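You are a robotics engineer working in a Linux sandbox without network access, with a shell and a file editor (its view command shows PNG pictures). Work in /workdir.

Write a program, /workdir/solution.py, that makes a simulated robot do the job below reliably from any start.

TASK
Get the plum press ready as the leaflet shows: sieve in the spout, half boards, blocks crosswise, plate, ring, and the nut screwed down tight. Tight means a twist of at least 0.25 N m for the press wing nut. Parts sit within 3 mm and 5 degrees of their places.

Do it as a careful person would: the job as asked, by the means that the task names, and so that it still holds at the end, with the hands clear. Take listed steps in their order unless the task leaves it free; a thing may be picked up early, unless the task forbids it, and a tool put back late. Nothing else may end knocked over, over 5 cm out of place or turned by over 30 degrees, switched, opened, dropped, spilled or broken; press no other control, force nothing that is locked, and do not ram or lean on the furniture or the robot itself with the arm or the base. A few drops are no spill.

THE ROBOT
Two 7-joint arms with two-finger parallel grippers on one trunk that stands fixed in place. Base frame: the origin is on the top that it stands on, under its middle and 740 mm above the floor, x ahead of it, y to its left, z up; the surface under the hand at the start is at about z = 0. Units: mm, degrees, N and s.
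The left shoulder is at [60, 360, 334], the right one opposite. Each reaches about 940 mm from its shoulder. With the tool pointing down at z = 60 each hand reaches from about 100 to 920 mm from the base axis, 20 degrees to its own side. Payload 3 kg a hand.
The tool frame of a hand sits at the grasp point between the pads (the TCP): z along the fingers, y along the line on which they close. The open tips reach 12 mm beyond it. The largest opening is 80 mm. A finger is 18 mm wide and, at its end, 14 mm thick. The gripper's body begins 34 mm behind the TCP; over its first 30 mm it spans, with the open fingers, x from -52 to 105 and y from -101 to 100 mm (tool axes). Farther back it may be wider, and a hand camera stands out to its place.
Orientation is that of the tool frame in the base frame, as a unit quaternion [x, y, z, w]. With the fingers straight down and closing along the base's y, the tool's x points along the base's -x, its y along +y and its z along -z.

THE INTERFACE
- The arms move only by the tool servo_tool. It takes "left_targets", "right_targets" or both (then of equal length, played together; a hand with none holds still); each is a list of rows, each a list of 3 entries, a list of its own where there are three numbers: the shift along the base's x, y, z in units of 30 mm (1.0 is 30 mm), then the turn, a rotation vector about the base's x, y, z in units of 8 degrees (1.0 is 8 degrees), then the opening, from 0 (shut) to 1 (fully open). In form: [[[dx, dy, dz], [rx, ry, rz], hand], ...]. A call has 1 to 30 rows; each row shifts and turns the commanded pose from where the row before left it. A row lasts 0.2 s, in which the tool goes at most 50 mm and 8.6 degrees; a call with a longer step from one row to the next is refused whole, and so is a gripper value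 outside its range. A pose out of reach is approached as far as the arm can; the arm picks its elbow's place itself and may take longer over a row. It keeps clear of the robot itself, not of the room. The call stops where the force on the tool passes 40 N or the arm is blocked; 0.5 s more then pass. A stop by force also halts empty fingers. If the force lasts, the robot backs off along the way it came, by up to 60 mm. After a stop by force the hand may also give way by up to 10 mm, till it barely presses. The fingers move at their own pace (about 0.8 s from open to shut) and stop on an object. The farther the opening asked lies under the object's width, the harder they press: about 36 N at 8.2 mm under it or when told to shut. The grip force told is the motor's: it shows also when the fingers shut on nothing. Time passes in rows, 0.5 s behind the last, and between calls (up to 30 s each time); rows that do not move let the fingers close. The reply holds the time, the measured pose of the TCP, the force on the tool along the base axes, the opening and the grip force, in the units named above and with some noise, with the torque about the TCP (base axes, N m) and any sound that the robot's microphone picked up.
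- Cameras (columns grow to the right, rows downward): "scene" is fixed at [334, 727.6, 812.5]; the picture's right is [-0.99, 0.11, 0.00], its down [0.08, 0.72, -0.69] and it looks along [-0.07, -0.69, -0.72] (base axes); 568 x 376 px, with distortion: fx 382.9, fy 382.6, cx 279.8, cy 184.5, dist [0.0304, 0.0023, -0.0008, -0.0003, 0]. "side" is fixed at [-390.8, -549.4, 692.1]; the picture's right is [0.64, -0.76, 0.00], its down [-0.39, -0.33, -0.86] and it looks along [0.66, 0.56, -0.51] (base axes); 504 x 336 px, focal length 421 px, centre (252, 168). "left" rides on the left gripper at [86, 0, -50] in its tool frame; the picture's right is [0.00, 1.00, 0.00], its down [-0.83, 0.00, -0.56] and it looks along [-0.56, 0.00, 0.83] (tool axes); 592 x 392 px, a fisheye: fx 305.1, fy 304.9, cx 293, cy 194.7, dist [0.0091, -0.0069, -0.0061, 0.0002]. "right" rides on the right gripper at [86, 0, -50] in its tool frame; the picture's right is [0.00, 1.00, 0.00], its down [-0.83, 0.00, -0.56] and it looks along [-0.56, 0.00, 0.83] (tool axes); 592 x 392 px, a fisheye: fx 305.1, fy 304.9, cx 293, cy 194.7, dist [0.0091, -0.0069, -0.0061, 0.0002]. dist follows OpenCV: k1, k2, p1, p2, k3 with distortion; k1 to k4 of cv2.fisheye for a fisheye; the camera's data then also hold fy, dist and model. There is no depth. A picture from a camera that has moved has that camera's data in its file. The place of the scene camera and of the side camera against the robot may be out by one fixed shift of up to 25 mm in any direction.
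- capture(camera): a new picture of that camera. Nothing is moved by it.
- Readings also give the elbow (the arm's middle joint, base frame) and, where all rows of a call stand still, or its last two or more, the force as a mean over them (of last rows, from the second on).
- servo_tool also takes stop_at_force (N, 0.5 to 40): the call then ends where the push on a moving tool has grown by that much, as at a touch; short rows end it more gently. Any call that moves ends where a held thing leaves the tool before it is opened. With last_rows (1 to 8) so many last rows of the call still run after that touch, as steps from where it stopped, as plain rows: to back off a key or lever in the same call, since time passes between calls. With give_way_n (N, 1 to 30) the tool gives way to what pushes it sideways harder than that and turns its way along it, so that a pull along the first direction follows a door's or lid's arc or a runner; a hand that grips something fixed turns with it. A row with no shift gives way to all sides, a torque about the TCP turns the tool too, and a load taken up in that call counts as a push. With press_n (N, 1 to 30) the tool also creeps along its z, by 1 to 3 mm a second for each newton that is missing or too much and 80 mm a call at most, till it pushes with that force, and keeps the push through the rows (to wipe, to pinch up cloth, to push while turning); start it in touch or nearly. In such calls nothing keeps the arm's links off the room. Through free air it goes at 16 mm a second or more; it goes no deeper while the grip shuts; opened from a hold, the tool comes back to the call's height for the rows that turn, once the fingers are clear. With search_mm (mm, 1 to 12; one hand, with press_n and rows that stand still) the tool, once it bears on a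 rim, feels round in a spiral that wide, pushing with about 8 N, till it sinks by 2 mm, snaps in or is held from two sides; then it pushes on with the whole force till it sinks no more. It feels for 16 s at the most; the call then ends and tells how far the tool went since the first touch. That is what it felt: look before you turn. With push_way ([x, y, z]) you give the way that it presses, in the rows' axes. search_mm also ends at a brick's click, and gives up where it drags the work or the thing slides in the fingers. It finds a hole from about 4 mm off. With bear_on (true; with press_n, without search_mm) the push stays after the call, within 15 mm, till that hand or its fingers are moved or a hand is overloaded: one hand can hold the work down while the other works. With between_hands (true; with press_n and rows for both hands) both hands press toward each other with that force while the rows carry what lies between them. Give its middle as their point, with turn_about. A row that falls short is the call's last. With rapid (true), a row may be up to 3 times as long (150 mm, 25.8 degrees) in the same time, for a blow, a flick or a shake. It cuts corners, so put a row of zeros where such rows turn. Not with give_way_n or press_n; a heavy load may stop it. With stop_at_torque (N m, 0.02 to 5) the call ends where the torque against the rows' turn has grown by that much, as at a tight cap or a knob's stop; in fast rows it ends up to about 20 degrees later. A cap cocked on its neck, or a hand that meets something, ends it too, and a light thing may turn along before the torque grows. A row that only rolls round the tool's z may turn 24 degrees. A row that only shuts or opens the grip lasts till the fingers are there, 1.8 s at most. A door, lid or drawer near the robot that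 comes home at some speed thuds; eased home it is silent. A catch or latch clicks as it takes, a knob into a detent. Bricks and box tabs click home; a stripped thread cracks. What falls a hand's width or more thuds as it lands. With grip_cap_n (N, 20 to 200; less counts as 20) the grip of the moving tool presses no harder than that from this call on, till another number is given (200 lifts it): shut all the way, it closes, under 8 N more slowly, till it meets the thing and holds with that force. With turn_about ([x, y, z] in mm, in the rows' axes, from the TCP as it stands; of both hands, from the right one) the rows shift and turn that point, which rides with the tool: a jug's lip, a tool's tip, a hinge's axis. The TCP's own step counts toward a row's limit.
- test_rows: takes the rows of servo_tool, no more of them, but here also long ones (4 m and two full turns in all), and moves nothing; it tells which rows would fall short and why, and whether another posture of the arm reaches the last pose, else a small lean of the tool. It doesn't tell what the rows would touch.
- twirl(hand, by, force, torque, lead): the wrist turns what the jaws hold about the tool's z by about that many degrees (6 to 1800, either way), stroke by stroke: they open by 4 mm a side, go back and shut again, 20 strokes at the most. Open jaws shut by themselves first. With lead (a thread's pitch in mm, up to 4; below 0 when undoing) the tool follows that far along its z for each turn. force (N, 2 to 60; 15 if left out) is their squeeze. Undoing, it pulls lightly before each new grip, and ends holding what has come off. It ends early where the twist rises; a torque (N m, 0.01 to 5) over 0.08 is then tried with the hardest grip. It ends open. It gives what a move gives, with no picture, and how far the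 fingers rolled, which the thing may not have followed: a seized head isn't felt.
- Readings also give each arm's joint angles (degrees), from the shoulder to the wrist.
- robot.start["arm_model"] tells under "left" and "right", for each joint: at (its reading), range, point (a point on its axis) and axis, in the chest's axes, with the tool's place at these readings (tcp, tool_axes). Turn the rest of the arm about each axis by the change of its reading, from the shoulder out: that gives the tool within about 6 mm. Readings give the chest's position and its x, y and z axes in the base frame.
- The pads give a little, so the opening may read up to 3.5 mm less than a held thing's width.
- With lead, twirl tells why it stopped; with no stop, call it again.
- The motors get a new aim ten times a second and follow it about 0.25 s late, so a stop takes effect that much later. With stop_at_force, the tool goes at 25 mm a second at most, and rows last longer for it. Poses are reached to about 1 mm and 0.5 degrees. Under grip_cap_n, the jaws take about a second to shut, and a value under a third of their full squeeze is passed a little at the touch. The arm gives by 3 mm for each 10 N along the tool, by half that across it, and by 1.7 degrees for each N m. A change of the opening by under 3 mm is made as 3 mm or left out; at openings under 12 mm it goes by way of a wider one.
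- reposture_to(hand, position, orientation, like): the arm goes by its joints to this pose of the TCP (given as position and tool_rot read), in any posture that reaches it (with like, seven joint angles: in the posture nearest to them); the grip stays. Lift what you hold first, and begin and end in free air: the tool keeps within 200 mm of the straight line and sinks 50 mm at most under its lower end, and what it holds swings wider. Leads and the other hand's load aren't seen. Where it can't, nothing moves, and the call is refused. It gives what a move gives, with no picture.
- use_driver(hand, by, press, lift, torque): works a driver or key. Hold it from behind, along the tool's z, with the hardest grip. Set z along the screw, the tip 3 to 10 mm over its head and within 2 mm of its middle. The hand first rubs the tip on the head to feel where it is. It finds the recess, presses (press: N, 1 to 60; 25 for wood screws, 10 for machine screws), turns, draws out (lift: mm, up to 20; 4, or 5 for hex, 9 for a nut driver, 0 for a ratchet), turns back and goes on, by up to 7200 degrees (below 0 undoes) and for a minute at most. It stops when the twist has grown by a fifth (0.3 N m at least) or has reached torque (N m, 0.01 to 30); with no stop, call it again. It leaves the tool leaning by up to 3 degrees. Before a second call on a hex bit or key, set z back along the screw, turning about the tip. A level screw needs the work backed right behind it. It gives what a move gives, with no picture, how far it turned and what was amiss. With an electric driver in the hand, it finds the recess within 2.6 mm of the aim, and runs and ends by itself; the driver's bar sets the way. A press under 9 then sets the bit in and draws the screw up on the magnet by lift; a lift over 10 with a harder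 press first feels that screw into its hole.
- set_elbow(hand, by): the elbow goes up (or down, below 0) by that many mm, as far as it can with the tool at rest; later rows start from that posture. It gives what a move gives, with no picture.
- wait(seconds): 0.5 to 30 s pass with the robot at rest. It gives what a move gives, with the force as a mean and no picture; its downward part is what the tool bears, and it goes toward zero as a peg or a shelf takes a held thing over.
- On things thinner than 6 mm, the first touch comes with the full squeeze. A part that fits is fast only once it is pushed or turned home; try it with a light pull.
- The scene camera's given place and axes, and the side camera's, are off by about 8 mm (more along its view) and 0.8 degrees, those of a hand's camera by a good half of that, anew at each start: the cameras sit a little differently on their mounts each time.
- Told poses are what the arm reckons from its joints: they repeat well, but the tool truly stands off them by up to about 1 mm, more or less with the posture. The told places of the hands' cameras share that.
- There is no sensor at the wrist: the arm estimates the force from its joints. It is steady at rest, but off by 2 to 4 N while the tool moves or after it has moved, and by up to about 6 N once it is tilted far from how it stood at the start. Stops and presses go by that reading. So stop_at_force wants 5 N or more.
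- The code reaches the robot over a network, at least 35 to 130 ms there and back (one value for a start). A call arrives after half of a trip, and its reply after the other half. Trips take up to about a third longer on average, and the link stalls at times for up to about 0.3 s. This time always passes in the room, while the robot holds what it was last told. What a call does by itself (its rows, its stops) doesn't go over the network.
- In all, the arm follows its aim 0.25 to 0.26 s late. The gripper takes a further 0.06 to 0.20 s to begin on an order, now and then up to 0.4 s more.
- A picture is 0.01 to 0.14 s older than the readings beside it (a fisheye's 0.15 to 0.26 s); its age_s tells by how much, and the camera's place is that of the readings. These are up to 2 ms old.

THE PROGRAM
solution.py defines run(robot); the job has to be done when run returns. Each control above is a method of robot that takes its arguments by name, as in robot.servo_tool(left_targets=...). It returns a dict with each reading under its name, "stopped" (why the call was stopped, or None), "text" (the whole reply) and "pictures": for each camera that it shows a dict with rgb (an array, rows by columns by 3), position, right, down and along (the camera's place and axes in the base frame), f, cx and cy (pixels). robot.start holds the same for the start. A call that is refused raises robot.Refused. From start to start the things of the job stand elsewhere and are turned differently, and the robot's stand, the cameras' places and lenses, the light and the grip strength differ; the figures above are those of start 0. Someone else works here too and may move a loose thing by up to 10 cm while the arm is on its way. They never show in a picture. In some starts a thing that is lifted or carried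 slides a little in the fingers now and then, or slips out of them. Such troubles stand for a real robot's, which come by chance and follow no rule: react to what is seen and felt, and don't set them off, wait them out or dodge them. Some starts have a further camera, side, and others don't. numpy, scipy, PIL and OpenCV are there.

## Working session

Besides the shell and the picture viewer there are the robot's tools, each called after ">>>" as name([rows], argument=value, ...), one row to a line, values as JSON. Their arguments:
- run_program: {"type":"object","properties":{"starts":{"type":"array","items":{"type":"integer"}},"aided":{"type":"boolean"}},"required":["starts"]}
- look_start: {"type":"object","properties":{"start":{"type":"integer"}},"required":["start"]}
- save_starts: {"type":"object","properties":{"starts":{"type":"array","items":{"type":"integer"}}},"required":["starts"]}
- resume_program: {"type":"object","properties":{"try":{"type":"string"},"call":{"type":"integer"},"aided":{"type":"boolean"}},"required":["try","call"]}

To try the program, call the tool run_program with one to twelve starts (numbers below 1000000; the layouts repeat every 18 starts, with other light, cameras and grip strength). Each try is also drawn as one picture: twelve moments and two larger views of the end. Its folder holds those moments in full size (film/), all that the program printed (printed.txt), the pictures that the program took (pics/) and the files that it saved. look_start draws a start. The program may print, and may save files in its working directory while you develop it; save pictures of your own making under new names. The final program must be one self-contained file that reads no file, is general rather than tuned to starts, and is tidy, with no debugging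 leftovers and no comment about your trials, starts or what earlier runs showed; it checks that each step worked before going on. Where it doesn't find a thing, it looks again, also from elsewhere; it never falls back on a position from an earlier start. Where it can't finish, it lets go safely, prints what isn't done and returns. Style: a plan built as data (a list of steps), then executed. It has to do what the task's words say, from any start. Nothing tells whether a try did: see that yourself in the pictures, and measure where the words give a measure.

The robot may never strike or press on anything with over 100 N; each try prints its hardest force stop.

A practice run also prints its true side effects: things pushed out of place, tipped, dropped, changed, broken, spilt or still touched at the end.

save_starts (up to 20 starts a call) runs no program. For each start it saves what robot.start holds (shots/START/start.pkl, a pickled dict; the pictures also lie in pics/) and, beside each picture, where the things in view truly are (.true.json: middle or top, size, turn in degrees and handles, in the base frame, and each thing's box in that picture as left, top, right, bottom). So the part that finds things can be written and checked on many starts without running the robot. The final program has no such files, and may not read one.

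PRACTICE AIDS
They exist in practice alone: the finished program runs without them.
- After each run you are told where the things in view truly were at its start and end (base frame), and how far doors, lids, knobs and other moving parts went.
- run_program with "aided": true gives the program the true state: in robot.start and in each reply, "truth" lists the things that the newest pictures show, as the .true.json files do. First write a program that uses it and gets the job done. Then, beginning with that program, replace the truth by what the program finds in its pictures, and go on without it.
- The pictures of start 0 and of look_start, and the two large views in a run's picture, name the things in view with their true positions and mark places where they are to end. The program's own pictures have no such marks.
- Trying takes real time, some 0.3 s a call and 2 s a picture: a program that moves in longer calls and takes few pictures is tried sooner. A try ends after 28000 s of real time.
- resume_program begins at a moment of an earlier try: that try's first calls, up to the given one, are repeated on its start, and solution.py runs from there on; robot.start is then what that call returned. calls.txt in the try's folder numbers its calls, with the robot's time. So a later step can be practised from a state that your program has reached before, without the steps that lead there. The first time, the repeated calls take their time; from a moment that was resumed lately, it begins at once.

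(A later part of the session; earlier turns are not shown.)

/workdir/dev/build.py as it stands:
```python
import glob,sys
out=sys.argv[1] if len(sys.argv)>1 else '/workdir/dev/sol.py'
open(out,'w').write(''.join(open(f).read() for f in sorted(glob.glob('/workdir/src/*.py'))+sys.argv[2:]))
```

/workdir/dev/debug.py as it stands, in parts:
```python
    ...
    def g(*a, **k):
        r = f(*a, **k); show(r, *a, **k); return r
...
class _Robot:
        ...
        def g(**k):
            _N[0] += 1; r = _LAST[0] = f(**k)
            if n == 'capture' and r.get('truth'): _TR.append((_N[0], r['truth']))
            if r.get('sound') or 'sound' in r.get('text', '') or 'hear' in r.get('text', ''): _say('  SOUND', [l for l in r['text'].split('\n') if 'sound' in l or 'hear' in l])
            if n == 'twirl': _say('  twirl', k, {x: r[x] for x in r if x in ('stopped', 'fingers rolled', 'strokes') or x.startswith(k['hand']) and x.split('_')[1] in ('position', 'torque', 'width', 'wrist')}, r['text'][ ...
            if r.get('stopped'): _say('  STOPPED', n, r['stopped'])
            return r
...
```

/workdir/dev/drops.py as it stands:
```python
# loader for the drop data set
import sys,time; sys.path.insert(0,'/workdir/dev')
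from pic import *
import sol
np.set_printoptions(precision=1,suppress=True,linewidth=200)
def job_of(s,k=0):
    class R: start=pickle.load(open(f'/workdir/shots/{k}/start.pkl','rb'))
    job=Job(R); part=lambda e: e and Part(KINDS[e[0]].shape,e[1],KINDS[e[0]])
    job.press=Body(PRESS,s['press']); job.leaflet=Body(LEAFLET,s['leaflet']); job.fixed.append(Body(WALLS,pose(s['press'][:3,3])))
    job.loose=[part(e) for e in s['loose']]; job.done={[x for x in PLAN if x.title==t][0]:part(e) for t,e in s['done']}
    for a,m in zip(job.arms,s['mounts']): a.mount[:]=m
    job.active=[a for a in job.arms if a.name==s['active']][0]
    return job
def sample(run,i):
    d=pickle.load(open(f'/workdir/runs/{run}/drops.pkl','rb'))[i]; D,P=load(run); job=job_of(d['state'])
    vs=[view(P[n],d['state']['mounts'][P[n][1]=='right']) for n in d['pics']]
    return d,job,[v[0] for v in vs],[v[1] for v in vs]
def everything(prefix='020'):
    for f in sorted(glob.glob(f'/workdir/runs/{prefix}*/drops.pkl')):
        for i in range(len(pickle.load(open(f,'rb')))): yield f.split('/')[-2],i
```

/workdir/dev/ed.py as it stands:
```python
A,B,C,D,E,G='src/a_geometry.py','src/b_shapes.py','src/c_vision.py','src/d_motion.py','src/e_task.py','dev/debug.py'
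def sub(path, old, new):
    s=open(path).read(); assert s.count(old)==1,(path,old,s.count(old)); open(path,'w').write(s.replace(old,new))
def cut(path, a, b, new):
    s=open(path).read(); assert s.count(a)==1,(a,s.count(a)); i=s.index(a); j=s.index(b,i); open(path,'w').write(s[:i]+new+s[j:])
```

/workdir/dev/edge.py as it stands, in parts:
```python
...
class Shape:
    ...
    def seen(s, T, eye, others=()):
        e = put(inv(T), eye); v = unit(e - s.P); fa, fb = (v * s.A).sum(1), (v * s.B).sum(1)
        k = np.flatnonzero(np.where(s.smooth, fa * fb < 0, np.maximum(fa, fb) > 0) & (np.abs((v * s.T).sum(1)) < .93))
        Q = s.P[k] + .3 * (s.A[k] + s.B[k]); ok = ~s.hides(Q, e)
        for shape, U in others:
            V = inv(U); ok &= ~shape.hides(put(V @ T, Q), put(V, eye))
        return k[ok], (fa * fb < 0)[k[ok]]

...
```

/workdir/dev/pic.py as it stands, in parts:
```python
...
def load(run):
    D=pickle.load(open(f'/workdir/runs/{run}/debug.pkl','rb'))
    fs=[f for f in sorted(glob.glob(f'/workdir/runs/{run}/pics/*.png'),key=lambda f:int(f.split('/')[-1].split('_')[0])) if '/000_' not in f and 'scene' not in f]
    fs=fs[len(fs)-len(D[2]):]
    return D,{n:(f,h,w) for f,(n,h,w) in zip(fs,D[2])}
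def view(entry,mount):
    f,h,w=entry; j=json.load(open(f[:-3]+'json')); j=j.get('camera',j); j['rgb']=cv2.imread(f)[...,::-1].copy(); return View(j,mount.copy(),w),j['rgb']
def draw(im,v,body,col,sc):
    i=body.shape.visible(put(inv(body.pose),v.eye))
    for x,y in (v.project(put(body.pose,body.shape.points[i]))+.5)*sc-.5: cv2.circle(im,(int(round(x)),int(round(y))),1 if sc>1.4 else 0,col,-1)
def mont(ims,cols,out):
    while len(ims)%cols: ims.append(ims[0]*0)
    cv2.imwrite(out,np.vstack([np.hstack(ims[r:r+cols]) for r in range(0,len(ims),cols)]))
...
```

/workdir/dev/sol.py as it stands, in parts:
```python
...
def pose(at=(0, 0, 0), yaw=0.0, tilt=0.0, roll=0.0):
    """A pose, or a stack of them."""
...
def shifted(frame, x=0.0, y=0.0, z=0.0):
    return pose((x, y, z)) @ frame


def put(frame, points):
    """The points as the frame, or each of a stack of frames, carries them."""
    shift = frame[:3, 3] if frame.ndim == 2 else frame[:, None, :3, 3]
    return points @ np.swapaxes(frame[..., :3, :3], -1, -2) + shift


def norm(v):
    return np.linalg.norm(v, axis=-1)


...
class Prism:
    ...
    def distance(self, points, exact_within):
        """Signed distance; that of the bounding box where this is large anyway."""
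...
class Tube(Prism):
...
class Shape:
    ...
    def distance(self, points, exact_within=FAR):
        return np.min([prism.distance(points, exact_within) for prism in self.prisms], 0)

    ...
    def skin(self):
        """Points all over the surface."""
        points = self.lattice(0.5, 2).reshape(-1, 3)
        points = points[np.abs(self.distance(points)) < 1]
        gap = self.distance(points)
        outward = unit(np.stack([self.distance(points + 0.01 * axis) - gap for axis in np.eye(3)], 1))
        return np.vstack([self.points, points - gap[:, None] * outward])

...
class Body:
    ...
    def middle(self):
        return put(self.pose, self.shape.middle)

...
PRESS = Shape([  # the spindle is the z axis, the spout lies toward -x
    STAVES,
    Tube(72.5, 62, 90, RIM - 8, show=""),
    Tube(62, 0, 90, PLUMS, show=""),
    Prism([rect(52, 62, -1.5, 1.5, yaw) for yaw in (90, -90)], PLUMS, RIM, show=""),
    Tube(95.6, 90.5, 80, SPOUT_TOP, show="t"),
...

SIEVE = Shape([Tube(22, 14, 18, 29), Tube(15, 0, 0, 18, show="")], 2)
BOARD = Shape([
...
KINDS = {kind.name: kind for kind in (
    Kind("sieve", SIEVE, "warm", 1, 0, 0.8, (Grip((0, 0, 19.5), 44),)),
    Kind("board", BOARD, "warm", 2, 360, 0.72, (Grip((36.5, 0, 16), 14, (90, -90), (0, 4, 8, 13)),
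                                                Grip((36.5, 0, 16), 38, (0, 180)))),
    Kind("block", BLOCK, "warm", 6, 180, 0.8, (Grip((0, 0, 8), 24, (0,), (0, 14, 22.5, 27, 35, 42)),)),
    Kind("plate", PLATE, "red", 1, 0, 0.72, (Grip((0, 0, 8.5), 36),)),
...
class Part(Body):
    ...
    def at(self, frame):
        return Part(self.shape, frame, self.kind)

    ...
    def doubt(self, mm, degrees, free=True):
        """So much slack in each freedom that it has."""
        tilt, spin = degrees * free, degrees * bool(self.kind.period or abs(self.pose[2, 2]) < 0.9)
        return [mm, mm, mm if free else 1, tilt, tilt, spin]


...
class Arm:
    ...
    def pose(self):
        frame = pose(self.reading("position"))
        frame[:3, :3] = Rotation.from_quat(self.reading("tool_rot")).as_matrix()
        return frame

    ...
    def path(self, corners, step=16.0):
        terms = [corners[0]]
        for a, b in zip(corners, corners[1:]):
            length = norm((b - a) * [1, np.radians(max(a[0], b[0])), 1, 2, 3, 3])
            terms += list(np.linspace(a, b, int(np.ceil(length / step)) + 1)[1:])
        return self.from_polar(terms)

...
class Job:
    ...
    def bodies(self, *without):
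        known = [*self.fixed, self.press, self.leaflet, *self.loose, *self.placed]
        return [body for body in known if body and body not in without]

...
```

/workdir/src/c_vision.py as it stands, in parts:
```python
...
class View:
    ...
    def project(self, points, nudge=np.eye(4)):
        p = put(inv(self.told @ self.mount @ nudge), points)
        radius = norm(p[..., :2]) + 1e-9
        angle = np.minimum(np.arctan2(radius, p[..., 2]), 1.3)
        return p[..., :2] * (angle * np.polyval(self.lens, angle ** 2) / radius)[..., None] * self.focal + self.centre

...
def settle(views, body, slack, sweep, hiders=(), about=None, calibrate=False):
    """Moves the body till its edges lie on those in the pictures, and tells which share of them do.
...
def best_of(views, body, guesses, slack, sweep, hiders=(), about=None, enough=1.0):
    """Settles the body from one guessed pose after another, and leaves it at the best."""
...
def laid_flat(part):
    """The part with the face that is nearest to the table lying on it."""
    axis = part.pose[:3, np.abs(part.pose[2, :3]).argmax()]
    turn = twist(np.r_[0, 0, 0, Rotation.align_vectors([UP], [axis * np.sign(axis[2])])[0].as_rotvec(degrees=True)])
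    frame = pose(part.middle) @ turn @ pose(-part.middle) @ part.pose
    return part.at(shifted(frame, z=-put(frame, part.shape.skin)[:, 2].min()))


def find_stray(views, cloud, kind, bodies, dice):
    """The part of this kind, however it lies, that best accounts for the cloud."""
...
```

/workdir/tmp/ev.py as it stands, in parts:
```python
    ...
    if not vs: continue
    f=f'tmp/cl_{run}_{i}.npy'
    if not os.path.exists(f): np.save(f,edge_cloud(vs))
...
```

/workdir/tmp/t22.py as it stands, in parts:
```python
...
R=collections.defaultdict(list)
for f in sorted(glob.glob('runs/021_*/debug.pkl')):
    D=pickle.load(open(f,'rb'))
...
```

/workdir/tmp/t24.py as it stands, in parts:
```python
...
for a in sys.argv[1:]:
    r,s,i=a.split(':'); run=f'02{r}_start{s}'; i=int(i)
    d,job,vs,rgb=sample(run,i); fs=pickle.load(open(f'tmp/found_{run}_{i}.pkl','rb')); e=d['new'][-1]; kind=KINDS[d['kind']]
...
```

View /workdir/tmp/m.png

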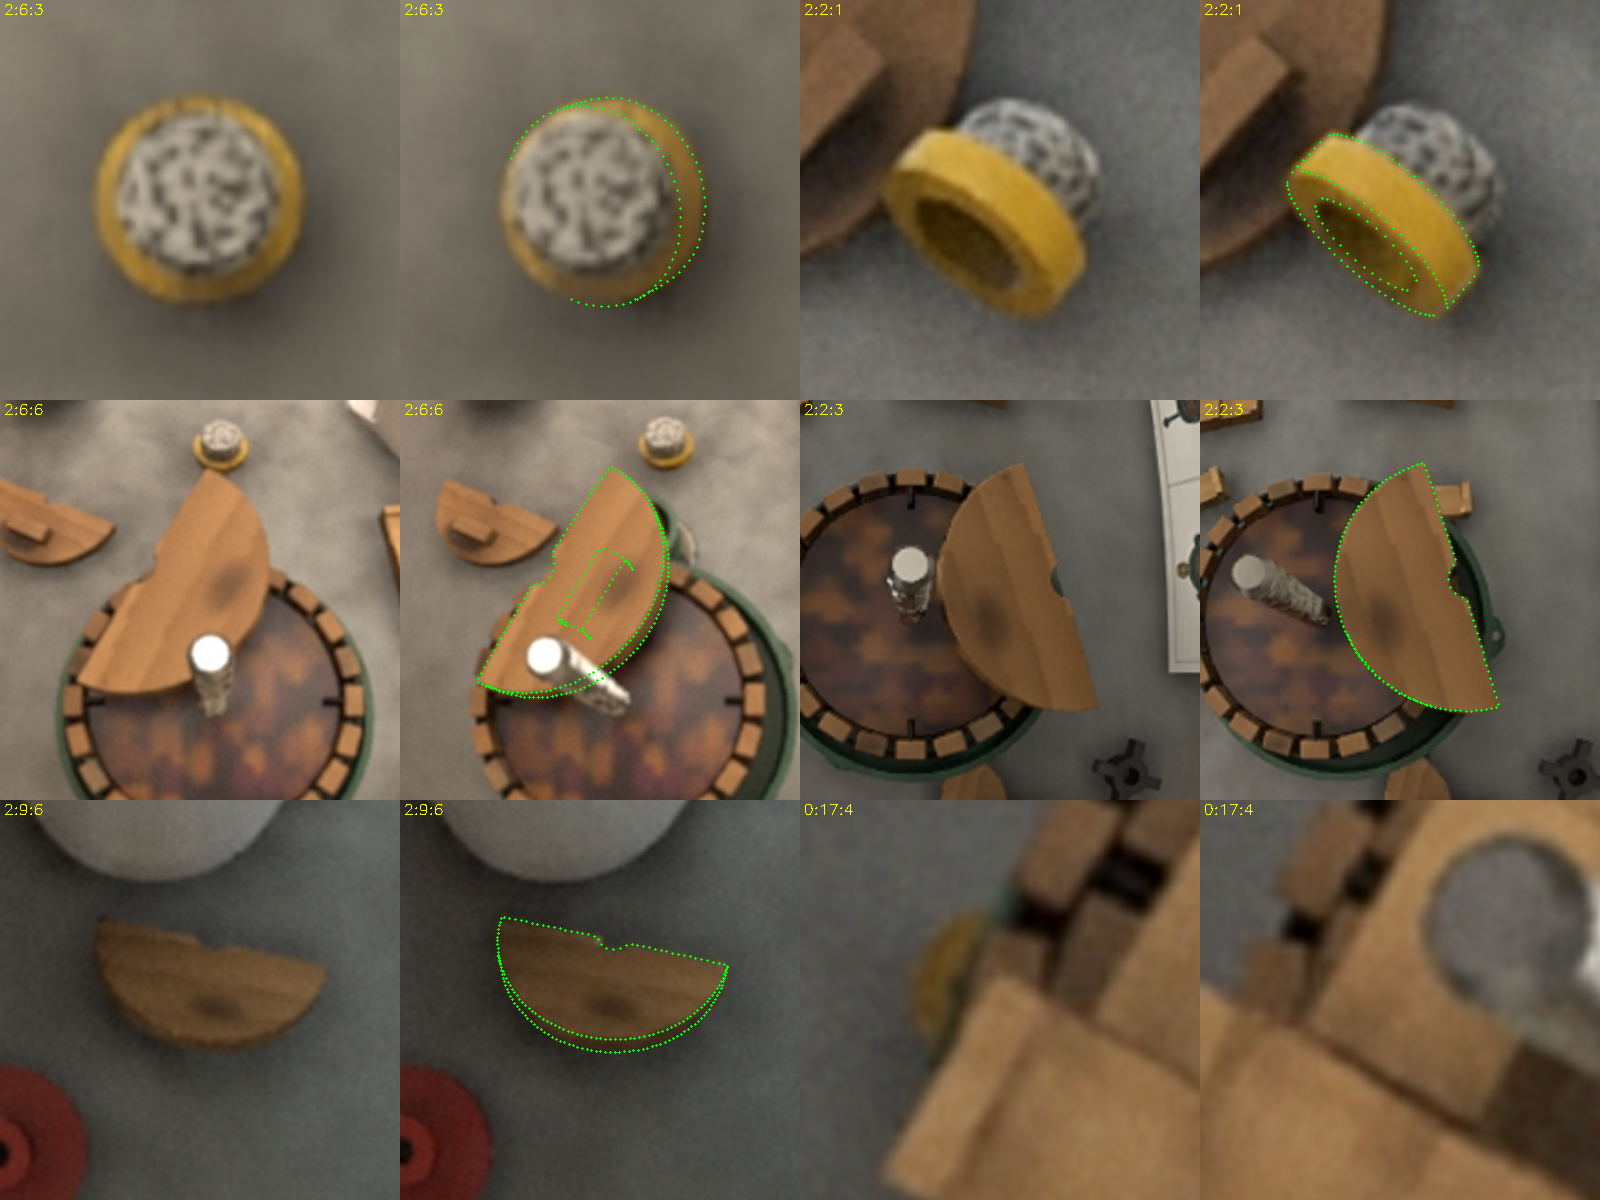

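```bash
cd /workdir && python - <<'EOF'
exec(open('dev/ed.py').read())
sub(B,'Tube(15, 0, 0, 18, show="")','Tube(15.7, 0, 0, 18, show="bu")')
EOF
python dev/build.py; cat > tmp/t25.py <<'EOF'
import sys; sys.path.insert(0,'/workdir/dev')
from drops import *
def tiltof(p): return np.degrees(np.arccos(np.clip(p[2,2],-1,1)))
S=sol.settle
for a in sys.argv[1:]:
    r,s,i=a.split(':'); run=f'02{r}_start{s}'; i=int(i)
    d,job,vs,rgb=sample(run,i); kind=KINDS[d['kind']]; P=np.load(f'tmp/cl_{run}_{i}.npy'); out=[]
    def st(v,b,*x,**k):
        f=S(v,b,*x,**k); skin=put(b.pose,b.shape.skin[::3]); g=np.min([skin[:,2],*[y.distance(skin) for y in job.bodies()]],0)
        if f>0.5: out.append(f"{f:.2f}/t{tiltof(b.pose):.0f}/z{b.middle[2]:.0f}/n{(KDTree(b.points).query(P)[0]<3).sum()}/u{max(g.min(),-np.quantile(g,.03),0):.1f}")
        return f
    sol.settle=st; p=sol.find_stray(vs,P,kind,job.bodies(),np.random.default_rng(0)); print(a,p and round(tiltof(p.pose)),*out[:9])
EOF
python tmp/t25.py 2:6:6 2:6:3 2:5:1 2:5:0 0:1:7 0:3:8 0:0:5 0:2:2
```

```text
2:6:6 5 0.70/t5/z191/n300/u0.4 0.68/t176/z177/n247/u0.0 0.61/t176/z177/n215/u0.5 0.51/t4/z191/n219/u0.0 0.55/t176/z176/n164/u1.1
2:6:3 178 0.66/t152/z17/n290/u4.1 0.86/t178/z16/n278/u1.0 0.85/t180/z15/n242/u0.5 0.67/t166/z16/n255/u1.9 0.84/t180/z15/n242/u0.6 0.83/t176/z16/n293/u0.3 0.85/t180/z15/n238/u0.5 0.60/t145/z15/n290/u6.0 0.65/t152/z15/n262/u4.5
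2:5:1 180 0.84/t178/z16/n307/u0.3 0.84/t180/z15/n307/u0.4 0.83/t177/z15/n326/u0.2 0.83/t180/z15/n311/u0.3 0.69/t158/z15/n272/u4.2 0.83/t180/z15/n308/u0.4 0.81/t177/z16/n312/u0.0 0.84/t180/z15/n311/u0.4 0.85/t178/z15/n299/u0.0
2:5:0 None
0:1:7 180 0.61/t2/z11/n171/u1.0 0.61/t0/z12/n161/u0.3 0.63/t177/z14/n194/u1.1 0.60/t180/z12/n201/u0.3 0.62/t178/z14/n188/u1.4 0.59/t180/z12/n201/u0.3
0:3:8 180 0.71/t1/z10/n204/u1.8 0.73/t0/z11/n196/u0.7 0.71/t1/z10/n202/u2.0 0.73/t0/z11/n196/u0.7 0.72/t0/z10/n204/u1.6 0.73/t0/z11/n196/u0.6 0.73/t1/z11/n199/u1.3 0.73/t0/z11/n196/u0.6 0.70/t178/z15/n202/u2.1
0:0:5 0 0.59/t1/z10/n170/u1.7 0.60/t0/z12/n157/u0.5 0.56/t178/z14/n142/u1.7 0.55/t180/z12/n132/u0.4
0:2:2 180 0.66/t179/z12/n244/u0.0 0.65/t180/z12/n254/u0.1 0.66/t179/z12/n248/u0.0 0.65/t180/z12/n254/u0.1 0.57/t2/z7/n211/u4.7 0.53/t0/z11/n219/u0.9 0.57/t1/z7/n206/u5.0 0.53/t0/z11/n219/u0.9 0.66/t179/z12/n247/u0.0
```

```bash
cd /workdir && cat > tmp/t26.py <<'EOF'
import sys; sys.path.insert(0,'/workdir/dev')
from drops import *
import collections
R=collections.defaultdict(list); ims=[]
for f in sorted(glob.glob('runs/021_*/debug.pkl')):
    run=f.split('/')[1]; D,P=load(run); seen=set()
    for n,nm,p0,p1,fit,m in D[0]:
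        if nm=='sieve' and n in P:
            v,rgb=view(P[n],m); st=[s for s in D[1] if s[0]<=n][-1][2]; b=Part(SIEVE,p1,KINDS[nm]); R['sieve '+('low' if p1[2,3]<5 else 'spout' if 80<p1[2,3]<90 else 'hand')].append((fit,settle([v],b,[3,3,3,2,2,0],3,[Body(PRESS,st['press'])]),norm(b.middle-put(p1,SIEVE.middle))))
        if nm in KINDS and nm!='ring' and n in P and abs(p1[2,3])<3 and fit>.5 and nm not in seen:
            seen.add(nm); v,rgb=view(P[n],m); k=KINDS[nm]; b=Part(k.shape,p1,k); o=laid_flat(b.at(p1@pose(k.shape.middle,roll=180)@pose(-k.shape.middle)))
            R[nm+' flip'].append((fit,best_of([v],o,[shifted(o.pose,*d) for d in ((0,0),(4,0),(-4,0),(0,4),(0,-4))],o.doubt(6,6,False),15),0))
            if nm=='nut':
                x,y=v.project(b.middle).astype(int); im=cv2.resize(np.clip(rgb[...,::-1]*1.8,0,255).astype(np.uint8),None,fx=2,fy=2,interpolation=cv2.INTER_CUBIC); draw(im,v,b,(0,255,0),2); ims.append(cv2.copyMakeBorder(im,170,170,170,170,0)[2*y:2*y+340,2*x:2*x+340])
for k,v in R.items(): print(k,' '.join(f'{a*100:.0f}/{b*100:.0f}'+f'({c:.1f})'*int(c>.7) for a,b,c in v))
mont(ims[:4],4,'tmp/m.png')
EOF
python tmp/t26.py
```

```text
sieve low 86/87 97/90 93/93 96/96 97/97 100/100 89/90 85/87 89/89 89/92
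sieve flip 86/24 97/28 93/27 96/36 97/35 100/23 89/28 85/26 89/27 89/26
sieve hand 93/93 97/97 98/88 100/90 100/88 89/89 99/99 98/98 90/85 97/92 96/94 91/85 98/95 98/94 100/100 100/100 94/94 95/95 94/94 95/95 95/96 97/97 93/93 97/97 97/97 84/85 95/95 96/96
sieve spout 99/99 98/98 100/100 98/98 99/99 98/97 100/100 96/92 100/100 100/100
board flip 94/33 87/43 94/41 92/42 95/43 98/47 96/41 93/50 96/31 94/42
block flip 100/99 93/88 100/99 100/92 95/91 99/97 100/97 92/100 94/86 99/100
plate flip 88/56 82/48 89/49 90/44 86/48 87/49 83/42 88/48
nut flip 76/43 57/60 81/68 70/46 66/64 55/35 66/46 64/46
```

View /workdir/tmp/m.png

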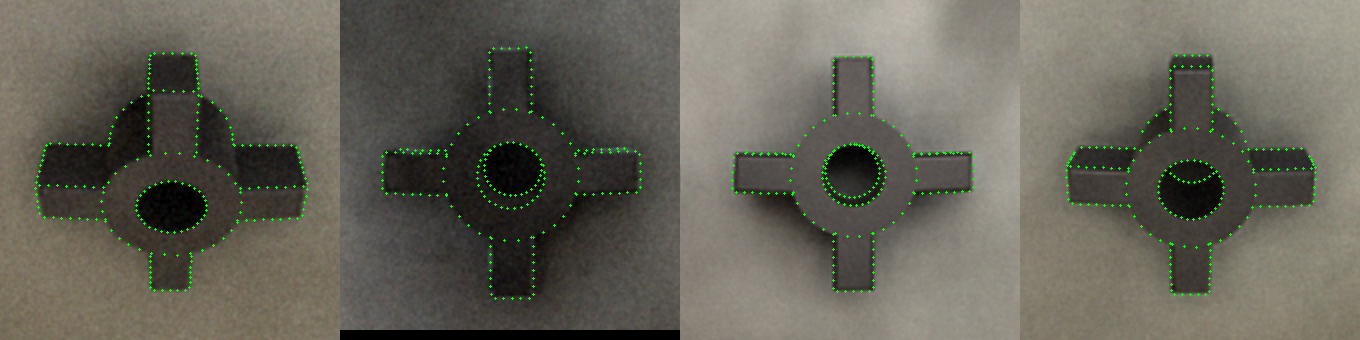

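```bash
cd /workdir && ls && wc -l src/* && cat src/a_geometry.py src/b_shapes.py
```

```text
dev
pics
runs
shots
solution.py
src
start0
tmp
  251 src/a_geometry.py
  123 src/b_shapes.py
  351 src/c_vision.py
  259 src/d_motion.py
  505 src/e_task.py
 1489 total
"""Gets the plum press ready: sieve, half boards, crossed blocks, plate, ring and a tight nut.

Everything is found with the hand cameras, by fitting the edges of solid models to the pictures.
The same models keep the hands clear of things.  Units: mm, degrees, N.  Poses are 4x4 matrices.
"""
from collections import Counter
from dataclasses import dataclass
from functools import cached_property, lru_cache
from itertools import islice, product

import cv2
import numpy as np
from scipy.spatial import KDTree
from scipy.spatial.transform import Rotation

# ---------------------------------------------------------------- geometry


def pose(at=(0, 0, 0), yaw=0.0, tilt=0.0, roll=0.0):
    """A pose, or a stack of them."""
    angles = np.stack(np.broadcast_arrays(yaw, tilt, roll), -1)
    frame = np.zeros((*np.broadcast_shapes(angles.shape[:-1], np.shape(at)[:-1]), 4, 4))
    frame[..., :3, :3] = Rotation.from_euler("ZYX", angles, degrees=True).as_matrix()
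    frame[..., :3, 3], frame[..., 3, 3] = at, 1
    return frame


def twist(six):
    """The pose given by a shift and a rotation vector, or a stack of them."""
    six = np.asarray(six, float)
    frame = pose(six[..., :3])
    frame[..., :3, :3] = Rotation.from_rotvec(six[..., 3:], degrees=True).as_matrix()
    return frame


def between(a, b):
    """Shift and rotation vector, in the base's axes, that lead from pose a to pose b."""
    turn = Rotation.from_matrix(b[:3, :3] @ a[:3, :3].T).as_rotvec(degrees=True)
    return b[:3, 3] - a[:3, 3], turn


def shifted(frame, x=0.0, y=0.0, z=0.0):
    return pose((x, y, z)) @ frame


def put(frame, points):
    """The points as the frame, or each of a stack of frames, carries them."""
    shift = frame[:3, 3] if frame.ndim == 2 else frame[:, None, :3, 3]
    return points @ np.swapaxes(frame[..., :3, :3], -1, -2) + shift


def norm(v):
    return np.linalg.norm(v, axis=-1)


def dot(a, b):
    return (a * b).sum(-1)


def unit(v):
    return v / (norm(v)[..., None] + 1e-12)


def bearing(v):
    return np.degrees(np.arctan2(v[..., 1], v[..., 0]))


def wrap(angle, middle=0.0):
    return (angle - middle + 180) % 360 - 180 + middle


def arc(radius, start, end, count):
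    a = np.radians(np.linspace(start, end, count))
    return radius * np.c_[np.cos(a), np.sin(a)]


def rect(x0, x1, y0, y1, yaw=0.0):
    return np.array([[x0, y0], [x1, y0], [x1, y1], [x0, y1]]) @ pose(yaw=yaw)[:2, :2].T


inv = np.linalg.inv
UP = np.array([0.0, 0.0, 1.0])
FAR = 60.0  # gaps wider than this are all alike


class Prism:
    """Closed outlines drawn out along z.  `show` names the edges that can be seen:
    t(op), b(ottom), u(pright)."""

    def __init__(self, loops, bottom, top, frame=None, show="tbu"):
        self.loops = [np.array(loop, float) for loop in loops]
        self.bottom, self.top, self.show = bottom, top, show
        self.frame = np.eye(4) if frame is None else frame
        self.back = inv(self.frame)
        self.corners = np.vstack(self.loops)
        self.sides = np.vstack([np.roll(loop, -1, 0) - loop for loop in self.loops])
        self.low = np.r_[self.corners.min(0), bottom]
        self.high = np.r_[self.corners.max(0), top]

    def crossings(self, start, way):
        """For rays in the plane: how far along each side is met, and whether it is met."""
        wx, wy = self.corners[:, 0] - start[:, :1], self.corners[:, 1] - start[:, 1:2]
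        ex, ey = self.sides.T
        det = way[:, :1] * ey - way[:, 1:2] * ex + 1e-15
        on_side = (wx * way[:, 1:2] - wy * way[:, :1]) / det
        return (wx * ey - wy * ex) / det, (on_side >= 0) & (on_side < 1)

    def hides(self, points, eye):
        points = put(self.back, points)
        way = put(self.back, eye) - points + 1e-7
        a, b = (self.low - points) / way, (self.high - points) / way
        enter = np.maximum(np.minimum(a, b).max(1) - 1e-6, 0)
        leave = np.minimum(np.maximum(a, b).min(1) + 1e-6, 1)
        hidden = leave > enter
        along, met = self.crossings(points[hidden], way[hidden])
        met &= along > enter[hidden, None]
        hidden[hidden] = (met.sum(1) % 2 == 1) | (met & (along < leave[hidden, None])).any(1)
        return hidden

    def flat_distance(self, xy):
        w = xy[:, None] - self.corners
        share = np.clip(dot(w, self.sides) / (self.sides ** 2).sum(1), 0, 1)
        along, met = self.crossings(xy, np.array([[0.8, 0.6001]]))
        inside = (met & (along > 0)).sum(1) % 2
        return norm(w - share[..., None] * self.sides).min(1) * (1 - 2 * inside)

    def distance(self, points, exact_within):
        """Signed distance; that of the bounding box where this is large anyway."""
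        points = put(self.back, points)
        beyond = np.maximum(self.low - points, points - self.high)
        gap = norm(np.maximum(beyond, 0))
        near = gap < exact_within
        both = np.c_[self.flat_distance(points[near, :2]), beyond[near, 2]]
        gap[near] = norm(np.maximum(both, 0)) + np.minimum(both.max(1), 0)
        return gap

    def edges(self, step):
        """Points on the edges: place, direction and the normals of the two faces."""
        def spread(length):
            count = max(1, round(length / step))
            return (np.arange(count) + 0.5) / count

        rows = []
        for loop in self.loops:
            sides = np.roll(loop, -1, 0) - loop
            way = np.c_[unit(sides), np.zeros(len(loop))]
            out = np.cross(way, UP)
            for i, corner in enumerate(loop):
                for mark, z, face in (("t", self.top, UP), ("b", self.bottom, -UP)):
                    if mark in self.show:
                        rows += [[[*(corner + s * sides[i]), z], way[i], out[i], face]
                                 for s in spread(norm(sides[i]))]
                if "u" in self.show and np.cross(way[i - 1], way[i])[2] > 0:
                    rows += [[[*corner, self.bottom + s * (self.top - self.bottom)], UP, out[i - 1], out[i]]
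                             for s in spread(self.top - self.bottom)]
        rows = np.array(rows, float).reshape(-1, 4, 3) @ self.frame[:3, :3].T
        rows[:, 0] += self.frame[:3, 3]
        return rows


class Tube(Prism):
    def __init__(self, radius, bore, bottom, top, at=(0, 0), show="tbu"):
        count = int(24 + 0.6 * radius)
        loops = [arc(radius, 0, 360, count)[:-1]] + [arc(bore, 360, 0, count)[:-1]] * (bore > 0)
        super().__init__(loops, bottom, top, pose((*at, 0)), show)
        self.radius, self.bore = radius, bore or -FAR

    def flat_distance(self, xy):
        return np.maximum(norm(xy) - self.radius, self.bore - norm(xy))


class Shape:
    """A solid made of prisms, with the points of its outer edges."""

    def __init__(self, prisms, step=3.0):
        self.prisms = prisms
        rows = np.vstack([prism.edges(step) for prism in prisms])
        rounded = dot(rows[:, 2], rows[:, 3]) > 0.9
        keep = np.ones(len(rows), bool)
        for a, b in ((1, 1), (1, -1), (-1, 1)):
            beside = rows[:, 0] + 0.3 * (a * rows[:, 2] + b * rows[:, 3])
            keep &= (self.distance(beside) > 0) | (rounded & (a != b))
        self.points, self.ways, self.face_a, self.face_b = rows[keep].transpose(1, 0, 2)
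        self.rounded = rounded[keep]
        self.outline = np.c_[self.points, np.zeros(keep.sum())][::2]  # as balls of no size
        hull = np.vstack([put(p.frame, np.array(list(product(*zip(p.low, p.high))))) for p in prisms])
        self.low, self.high = hull.min(0), hull.max(0)
        self.middle = (self.low + self.high) / 2

    def distance(self, points, exact_within=FAR):
        return np.min([prism.distance(points, exact_within) for prism in self.prisms], 0)

    def hides(self, points, eye):
        return np.any([prism.hides(points, eye) for prism in self.prisms], 0)

    def lattice(self, margin, step):
        axes = [np.arange(a - margin, b + margin + step, step) for a, b in zip(self.low, self.high)]
        return np.stack(np.meshgrid(*axes, indexing="ij"), -1)

    @cached_property
    def skin(self):
        """Points all over the surface."""
        points = self.lattice(0.5, 2).reshape(-1, 3)
        points = points[np.abs(self.distance(points)) < 1]
        gap = self.distance(points)
        outward = unit(np.stack([self.distance(points + 0.01 * axis) - gap for axis in np.eye(3)], 1))
        return np.vstack([self.points, points - gap[:, None] * outward])

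    @cached_property
    def edge_table(self):
        return KDTree(self.points).query(self.lattice(20, 1))[1]

    def nearest_edge(self, points):
        cells = np.clip(np.round(points - self.low + 20).astype(int), 0, np.array(self.edge_table.shape) - 1)
        return self.edge_table[tuple(np.moveaxis(cells, -1, 0))]

    def visible(self, eye):
        """Indices of the edge points that show from the eye."""
        to_eye = unit(eye - self.points)
        a, b = dot(to_eye, self.face_a), dot(to_eye, self.face_b)
        facing = np.where(self.rounded, a * b < 0, np.maximum(a, b) > 0)
        index = np.flatnonzero(facing & (np.abs(dot(to_eye, self.ways)) < 0.93))
        return index[~self.hides((self.points + 0.3 * (self.face_a + self.face_b))[index], eye)]


@dataclass(eq=False)
class Body:
    shape: Shape
    pose: np.ndarray

    @property
    def middle(self):
        return put(self.pose, self.shape.middle)

    @property
    def points(self):
        return put(self.pose, self.shape.points)

    def hides(self, points, eye):
        back = inv(self.pose)
        return self.shape.hides(put(back, points), put(back, eye))

    def distance(self, points, radius=0.0):
        """The gaps between balls of this radius and the body; the wider ones are told short."""
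        points = put(inv(self.pose), points)
        gap = norm(np.maximum(np.maximum(self.shape.low - points, points - self.shape.high), 0))
        near = gap < FAR + radius
        gap[near] = self.shape.distance(points[near], 30 + np.broadcast_to(radius, len(points))[near])
        return gap - radius


# ---------------------------------------------------------------- the things

SPOUT, SPOUT_TOP, RIM, PLUMS, SPINDLE_TOP = -116.8, 102.0, 174.3, 164.0, 280.6

STAVES = Prism([rect(62, 70.8, -7.15, 7.15, 90 + k * 360 / 22) for k in range(22)], 160, RIM, show="t")
PRESS = Shape([  # the spindle is the z axis, the spout lies toward -x
    STAVES,
    Tube(72.5, 62, 90, RIM - 8, show=""),
    Tube(62, 0, 90, PLUMS, show=""),
    Prism([rect(52, 62, -1.5, 1.5, yaw) for yaw in (90, -90)], PLUMS, RIM, show=""),
    Tube(95.6, 90.5, 80, SPOUT_TOP, show="t"),
    Tube(91, 0, 78, 90, show=""),
    Tube(24, 19.2, 65, SPOUT_TOP, (SPOUT, 0), "tu"),
    Tube(34, 0, 0, 52, (SPOUT, 0), ""),
    Tube(7, 0, PLUMS, SPINDLE_TOP - 3, show="tu"),
    Tube(4, 0, SPINDLE_TOP - 3, SPINDLE_TOP, show=""),
    *[Prism([[(78, 80), (78, 60), (98, 12), (98, 0), (129, 0), (129, 16), (116, 20), (96, 80)]],
            -15, 15, pose(yaw=yaw, roll=90), "") for yaw in (0, 120, -120)],
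])
LEAFLET = Shape([Prism([[(0, 0), (193, 0), (134, 265)]], -210, 210, pose(roll=90))], 12)
MAST = Shape([
    Tube(47, 0, 0, 115),
    Prism([rect(-80, 65, -30, 30)], 85, 115),
    Prism([rect(-20, 20, -20, 20)], 0, 800, pose((-10, 0, 100), tilt=-10)),
], 30)
WALLS = Shape([Prism([rect(470, 500, -800, 800), rect(-600, 460, -800, -770)], 0, 1200)], 200)  # from the press
ARM_FOOT = Shape([Tube(72, 0, 0, 420), Prism([rect(-150, 40, -98, 98)], 0, 20)], 30)

SIEVE = Shape([Tube(22, 14, 18, 29), Tube(15.7, 0, 0, 18, show="bu")], 2)
BOARD = Shape([
    Prism([np.vstack([arc(60, -87.1, 87.1, 40), arc(9, 70.5, -70.5, 7)])], 0, 14),
    Prism([rect(30, 43, -18, 18)], 14, 28),
])
BLOCK = Shape([Prism([[(-52, 0), (52, 0), (52, 22), (46, 22), (46, 17), (18, 17), (18, 22),
                       (-18, 22), (-18, 17), (-46, 17), (-46, 22), (-52, 22)]], -12, 12, pose(roll=90))])
PLATE = Shape([Tube(45, 8, 0, 7), Tube(18, 8, 7, 21)])
RING = Shape([Tube(17, 8.5, 0, 9)], 2)
NUT = Shape([Tube(15, 7.5, 0, 24), Prism([rect(13.5, 29, -4.75, 4.75, 90 * k) for k in range(4)], 8, 23)], 2)


@dataclass(frozen=True)
class Grip:
    """A way to take a part, in its frame: the jaws close across one of the `headings` at `spot`,
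    where the lowest corner of the fingers comes to lie, or `along` further toward the heading."""
    spot: tuple
    width: float
    headings: tuple = (0,)
    alongs: tuple = (0,)
    tilts: tuple = (0, 10, 20, 30, 38, 45, 52, -15, -30)


@dataclass(frozen=True)
class Kind:
    name: str
    shape: Shape
    colour: str
    count: int
    period: int  # the turn about its own z after which it looks the same; 0 if it is round
    sharp: float  # the share of its edges that a picture shows at the least
    grips: tuple


KINDS = {kind.name: kind for kind in (
    Kind("sieve", SIEVE, "warm", 1, 0, 0.8, (Grip((0, 0, 19.5), 44),)),
    Kind("board", BOARD, "warm", 2, 360, 0.72, (Grip((36.5, 0, 16), 14, (90, -90), (0, 4, 8, 13)),
                                                Grip((36.5, 0, 16), 38, (0, 180)))),
    Kind("block", BLOCK, "warm", 6, 180, 0.8, (Grip((0, 0, 8), 24, (0,), (0, 14, 22.5, 27, 35, 42)),)),
    Kind("plate", PLATE, "red", 1, 0, 0.72, (Grip((0, 0, 8.5), 36),)),
    Kind("ring", RING, "warm", 1, 0, 0.58, (Grip((0, 0, 1.5), 34, tilts=(0, 10, 20, 30, 40, -15)),)),
    Kind("nut", NUT, "dark", 1, 90, 0.58, (Grip((0, 0, 5), 58),)),
)}


@dataclass(eq=False)
class Part(Body):
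    kind: Kind

    def at(self, frame):
        return Part(self.shape, frame, self.kind)

    @property
    def flat(self):
        """Whether it lies with a face on the table."""
        return np.abs(self.pose[2, :3]).max() > 0.9999 and self.middle[2] < 60

    def doubt(self, mm, degrees, free=True):
        """So much slack in each freedom that it has."""
        tilt, spin = degrees * free, degrees * bool(self.kind.period or abs(self.pose[2, 2]) < 0.9)
        return [mm, mm, mm if free else 1, tilt, tilt, spin]


# The gripper, in its tool frame.
DOWN = pose(tilt=180)
CAMERA = pose((86, 0, -50), yaw=90, roll=-34.24)


@lru_cache(maxsize=None)
def gripper(opening):
    w = opening / 2
    finger = [(w, 12), (w, -7), (w + 10, -22), (w + 10, -35), (w + 26, -35), (w + 26, -24), (w + 14, -6), (w + 14, 12)]
    return Shape([
        *[Prism([finger], -9, 9, pose(yaw=yaw, roll=90)) for yaw in (90, -90)],
        Prism([[(-19, -34), (-26, -100), (26, -100), (19, -34)]], -101, 101, pose(roll=90)),
    ], 4)


@lru_cache(maxsize=None)
def hand_balls(opening):
    """The hand with its camera and wrist as rows of x, y, z and radius."""
    def line(a, b, radius, count):
        return np.c_[np.linspace(a, b, count), np.full(count, radius)]

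    fittings = Shape([Prism([rect(-52, -20, -18, 18)], -79, -44),
                      Prism([rect(-12.5, 12.5, -12.5, 12.5)], -29, -4, CAMERA)], 6)
    points = np.vstack([gripper(opening).points, fittings.points])
    return np.vstack([
        np.c_[points, np.zeros(len(points))],
        line((0, -82, -53), (0, 82, -53), 19, 15), line((0, -76, -80), (0, 76, -80), 25, 11),
        line((0, -70, -118), (0, 70, -118), 32, 8), line((0, 0, -150), (0, 0, -230), 48, 4),
        line((-36, 0, -60), (-36, 0, -64), 16, 2), line((20, 0, -66), (95, 0, -64), 10, 9),
    ])
```

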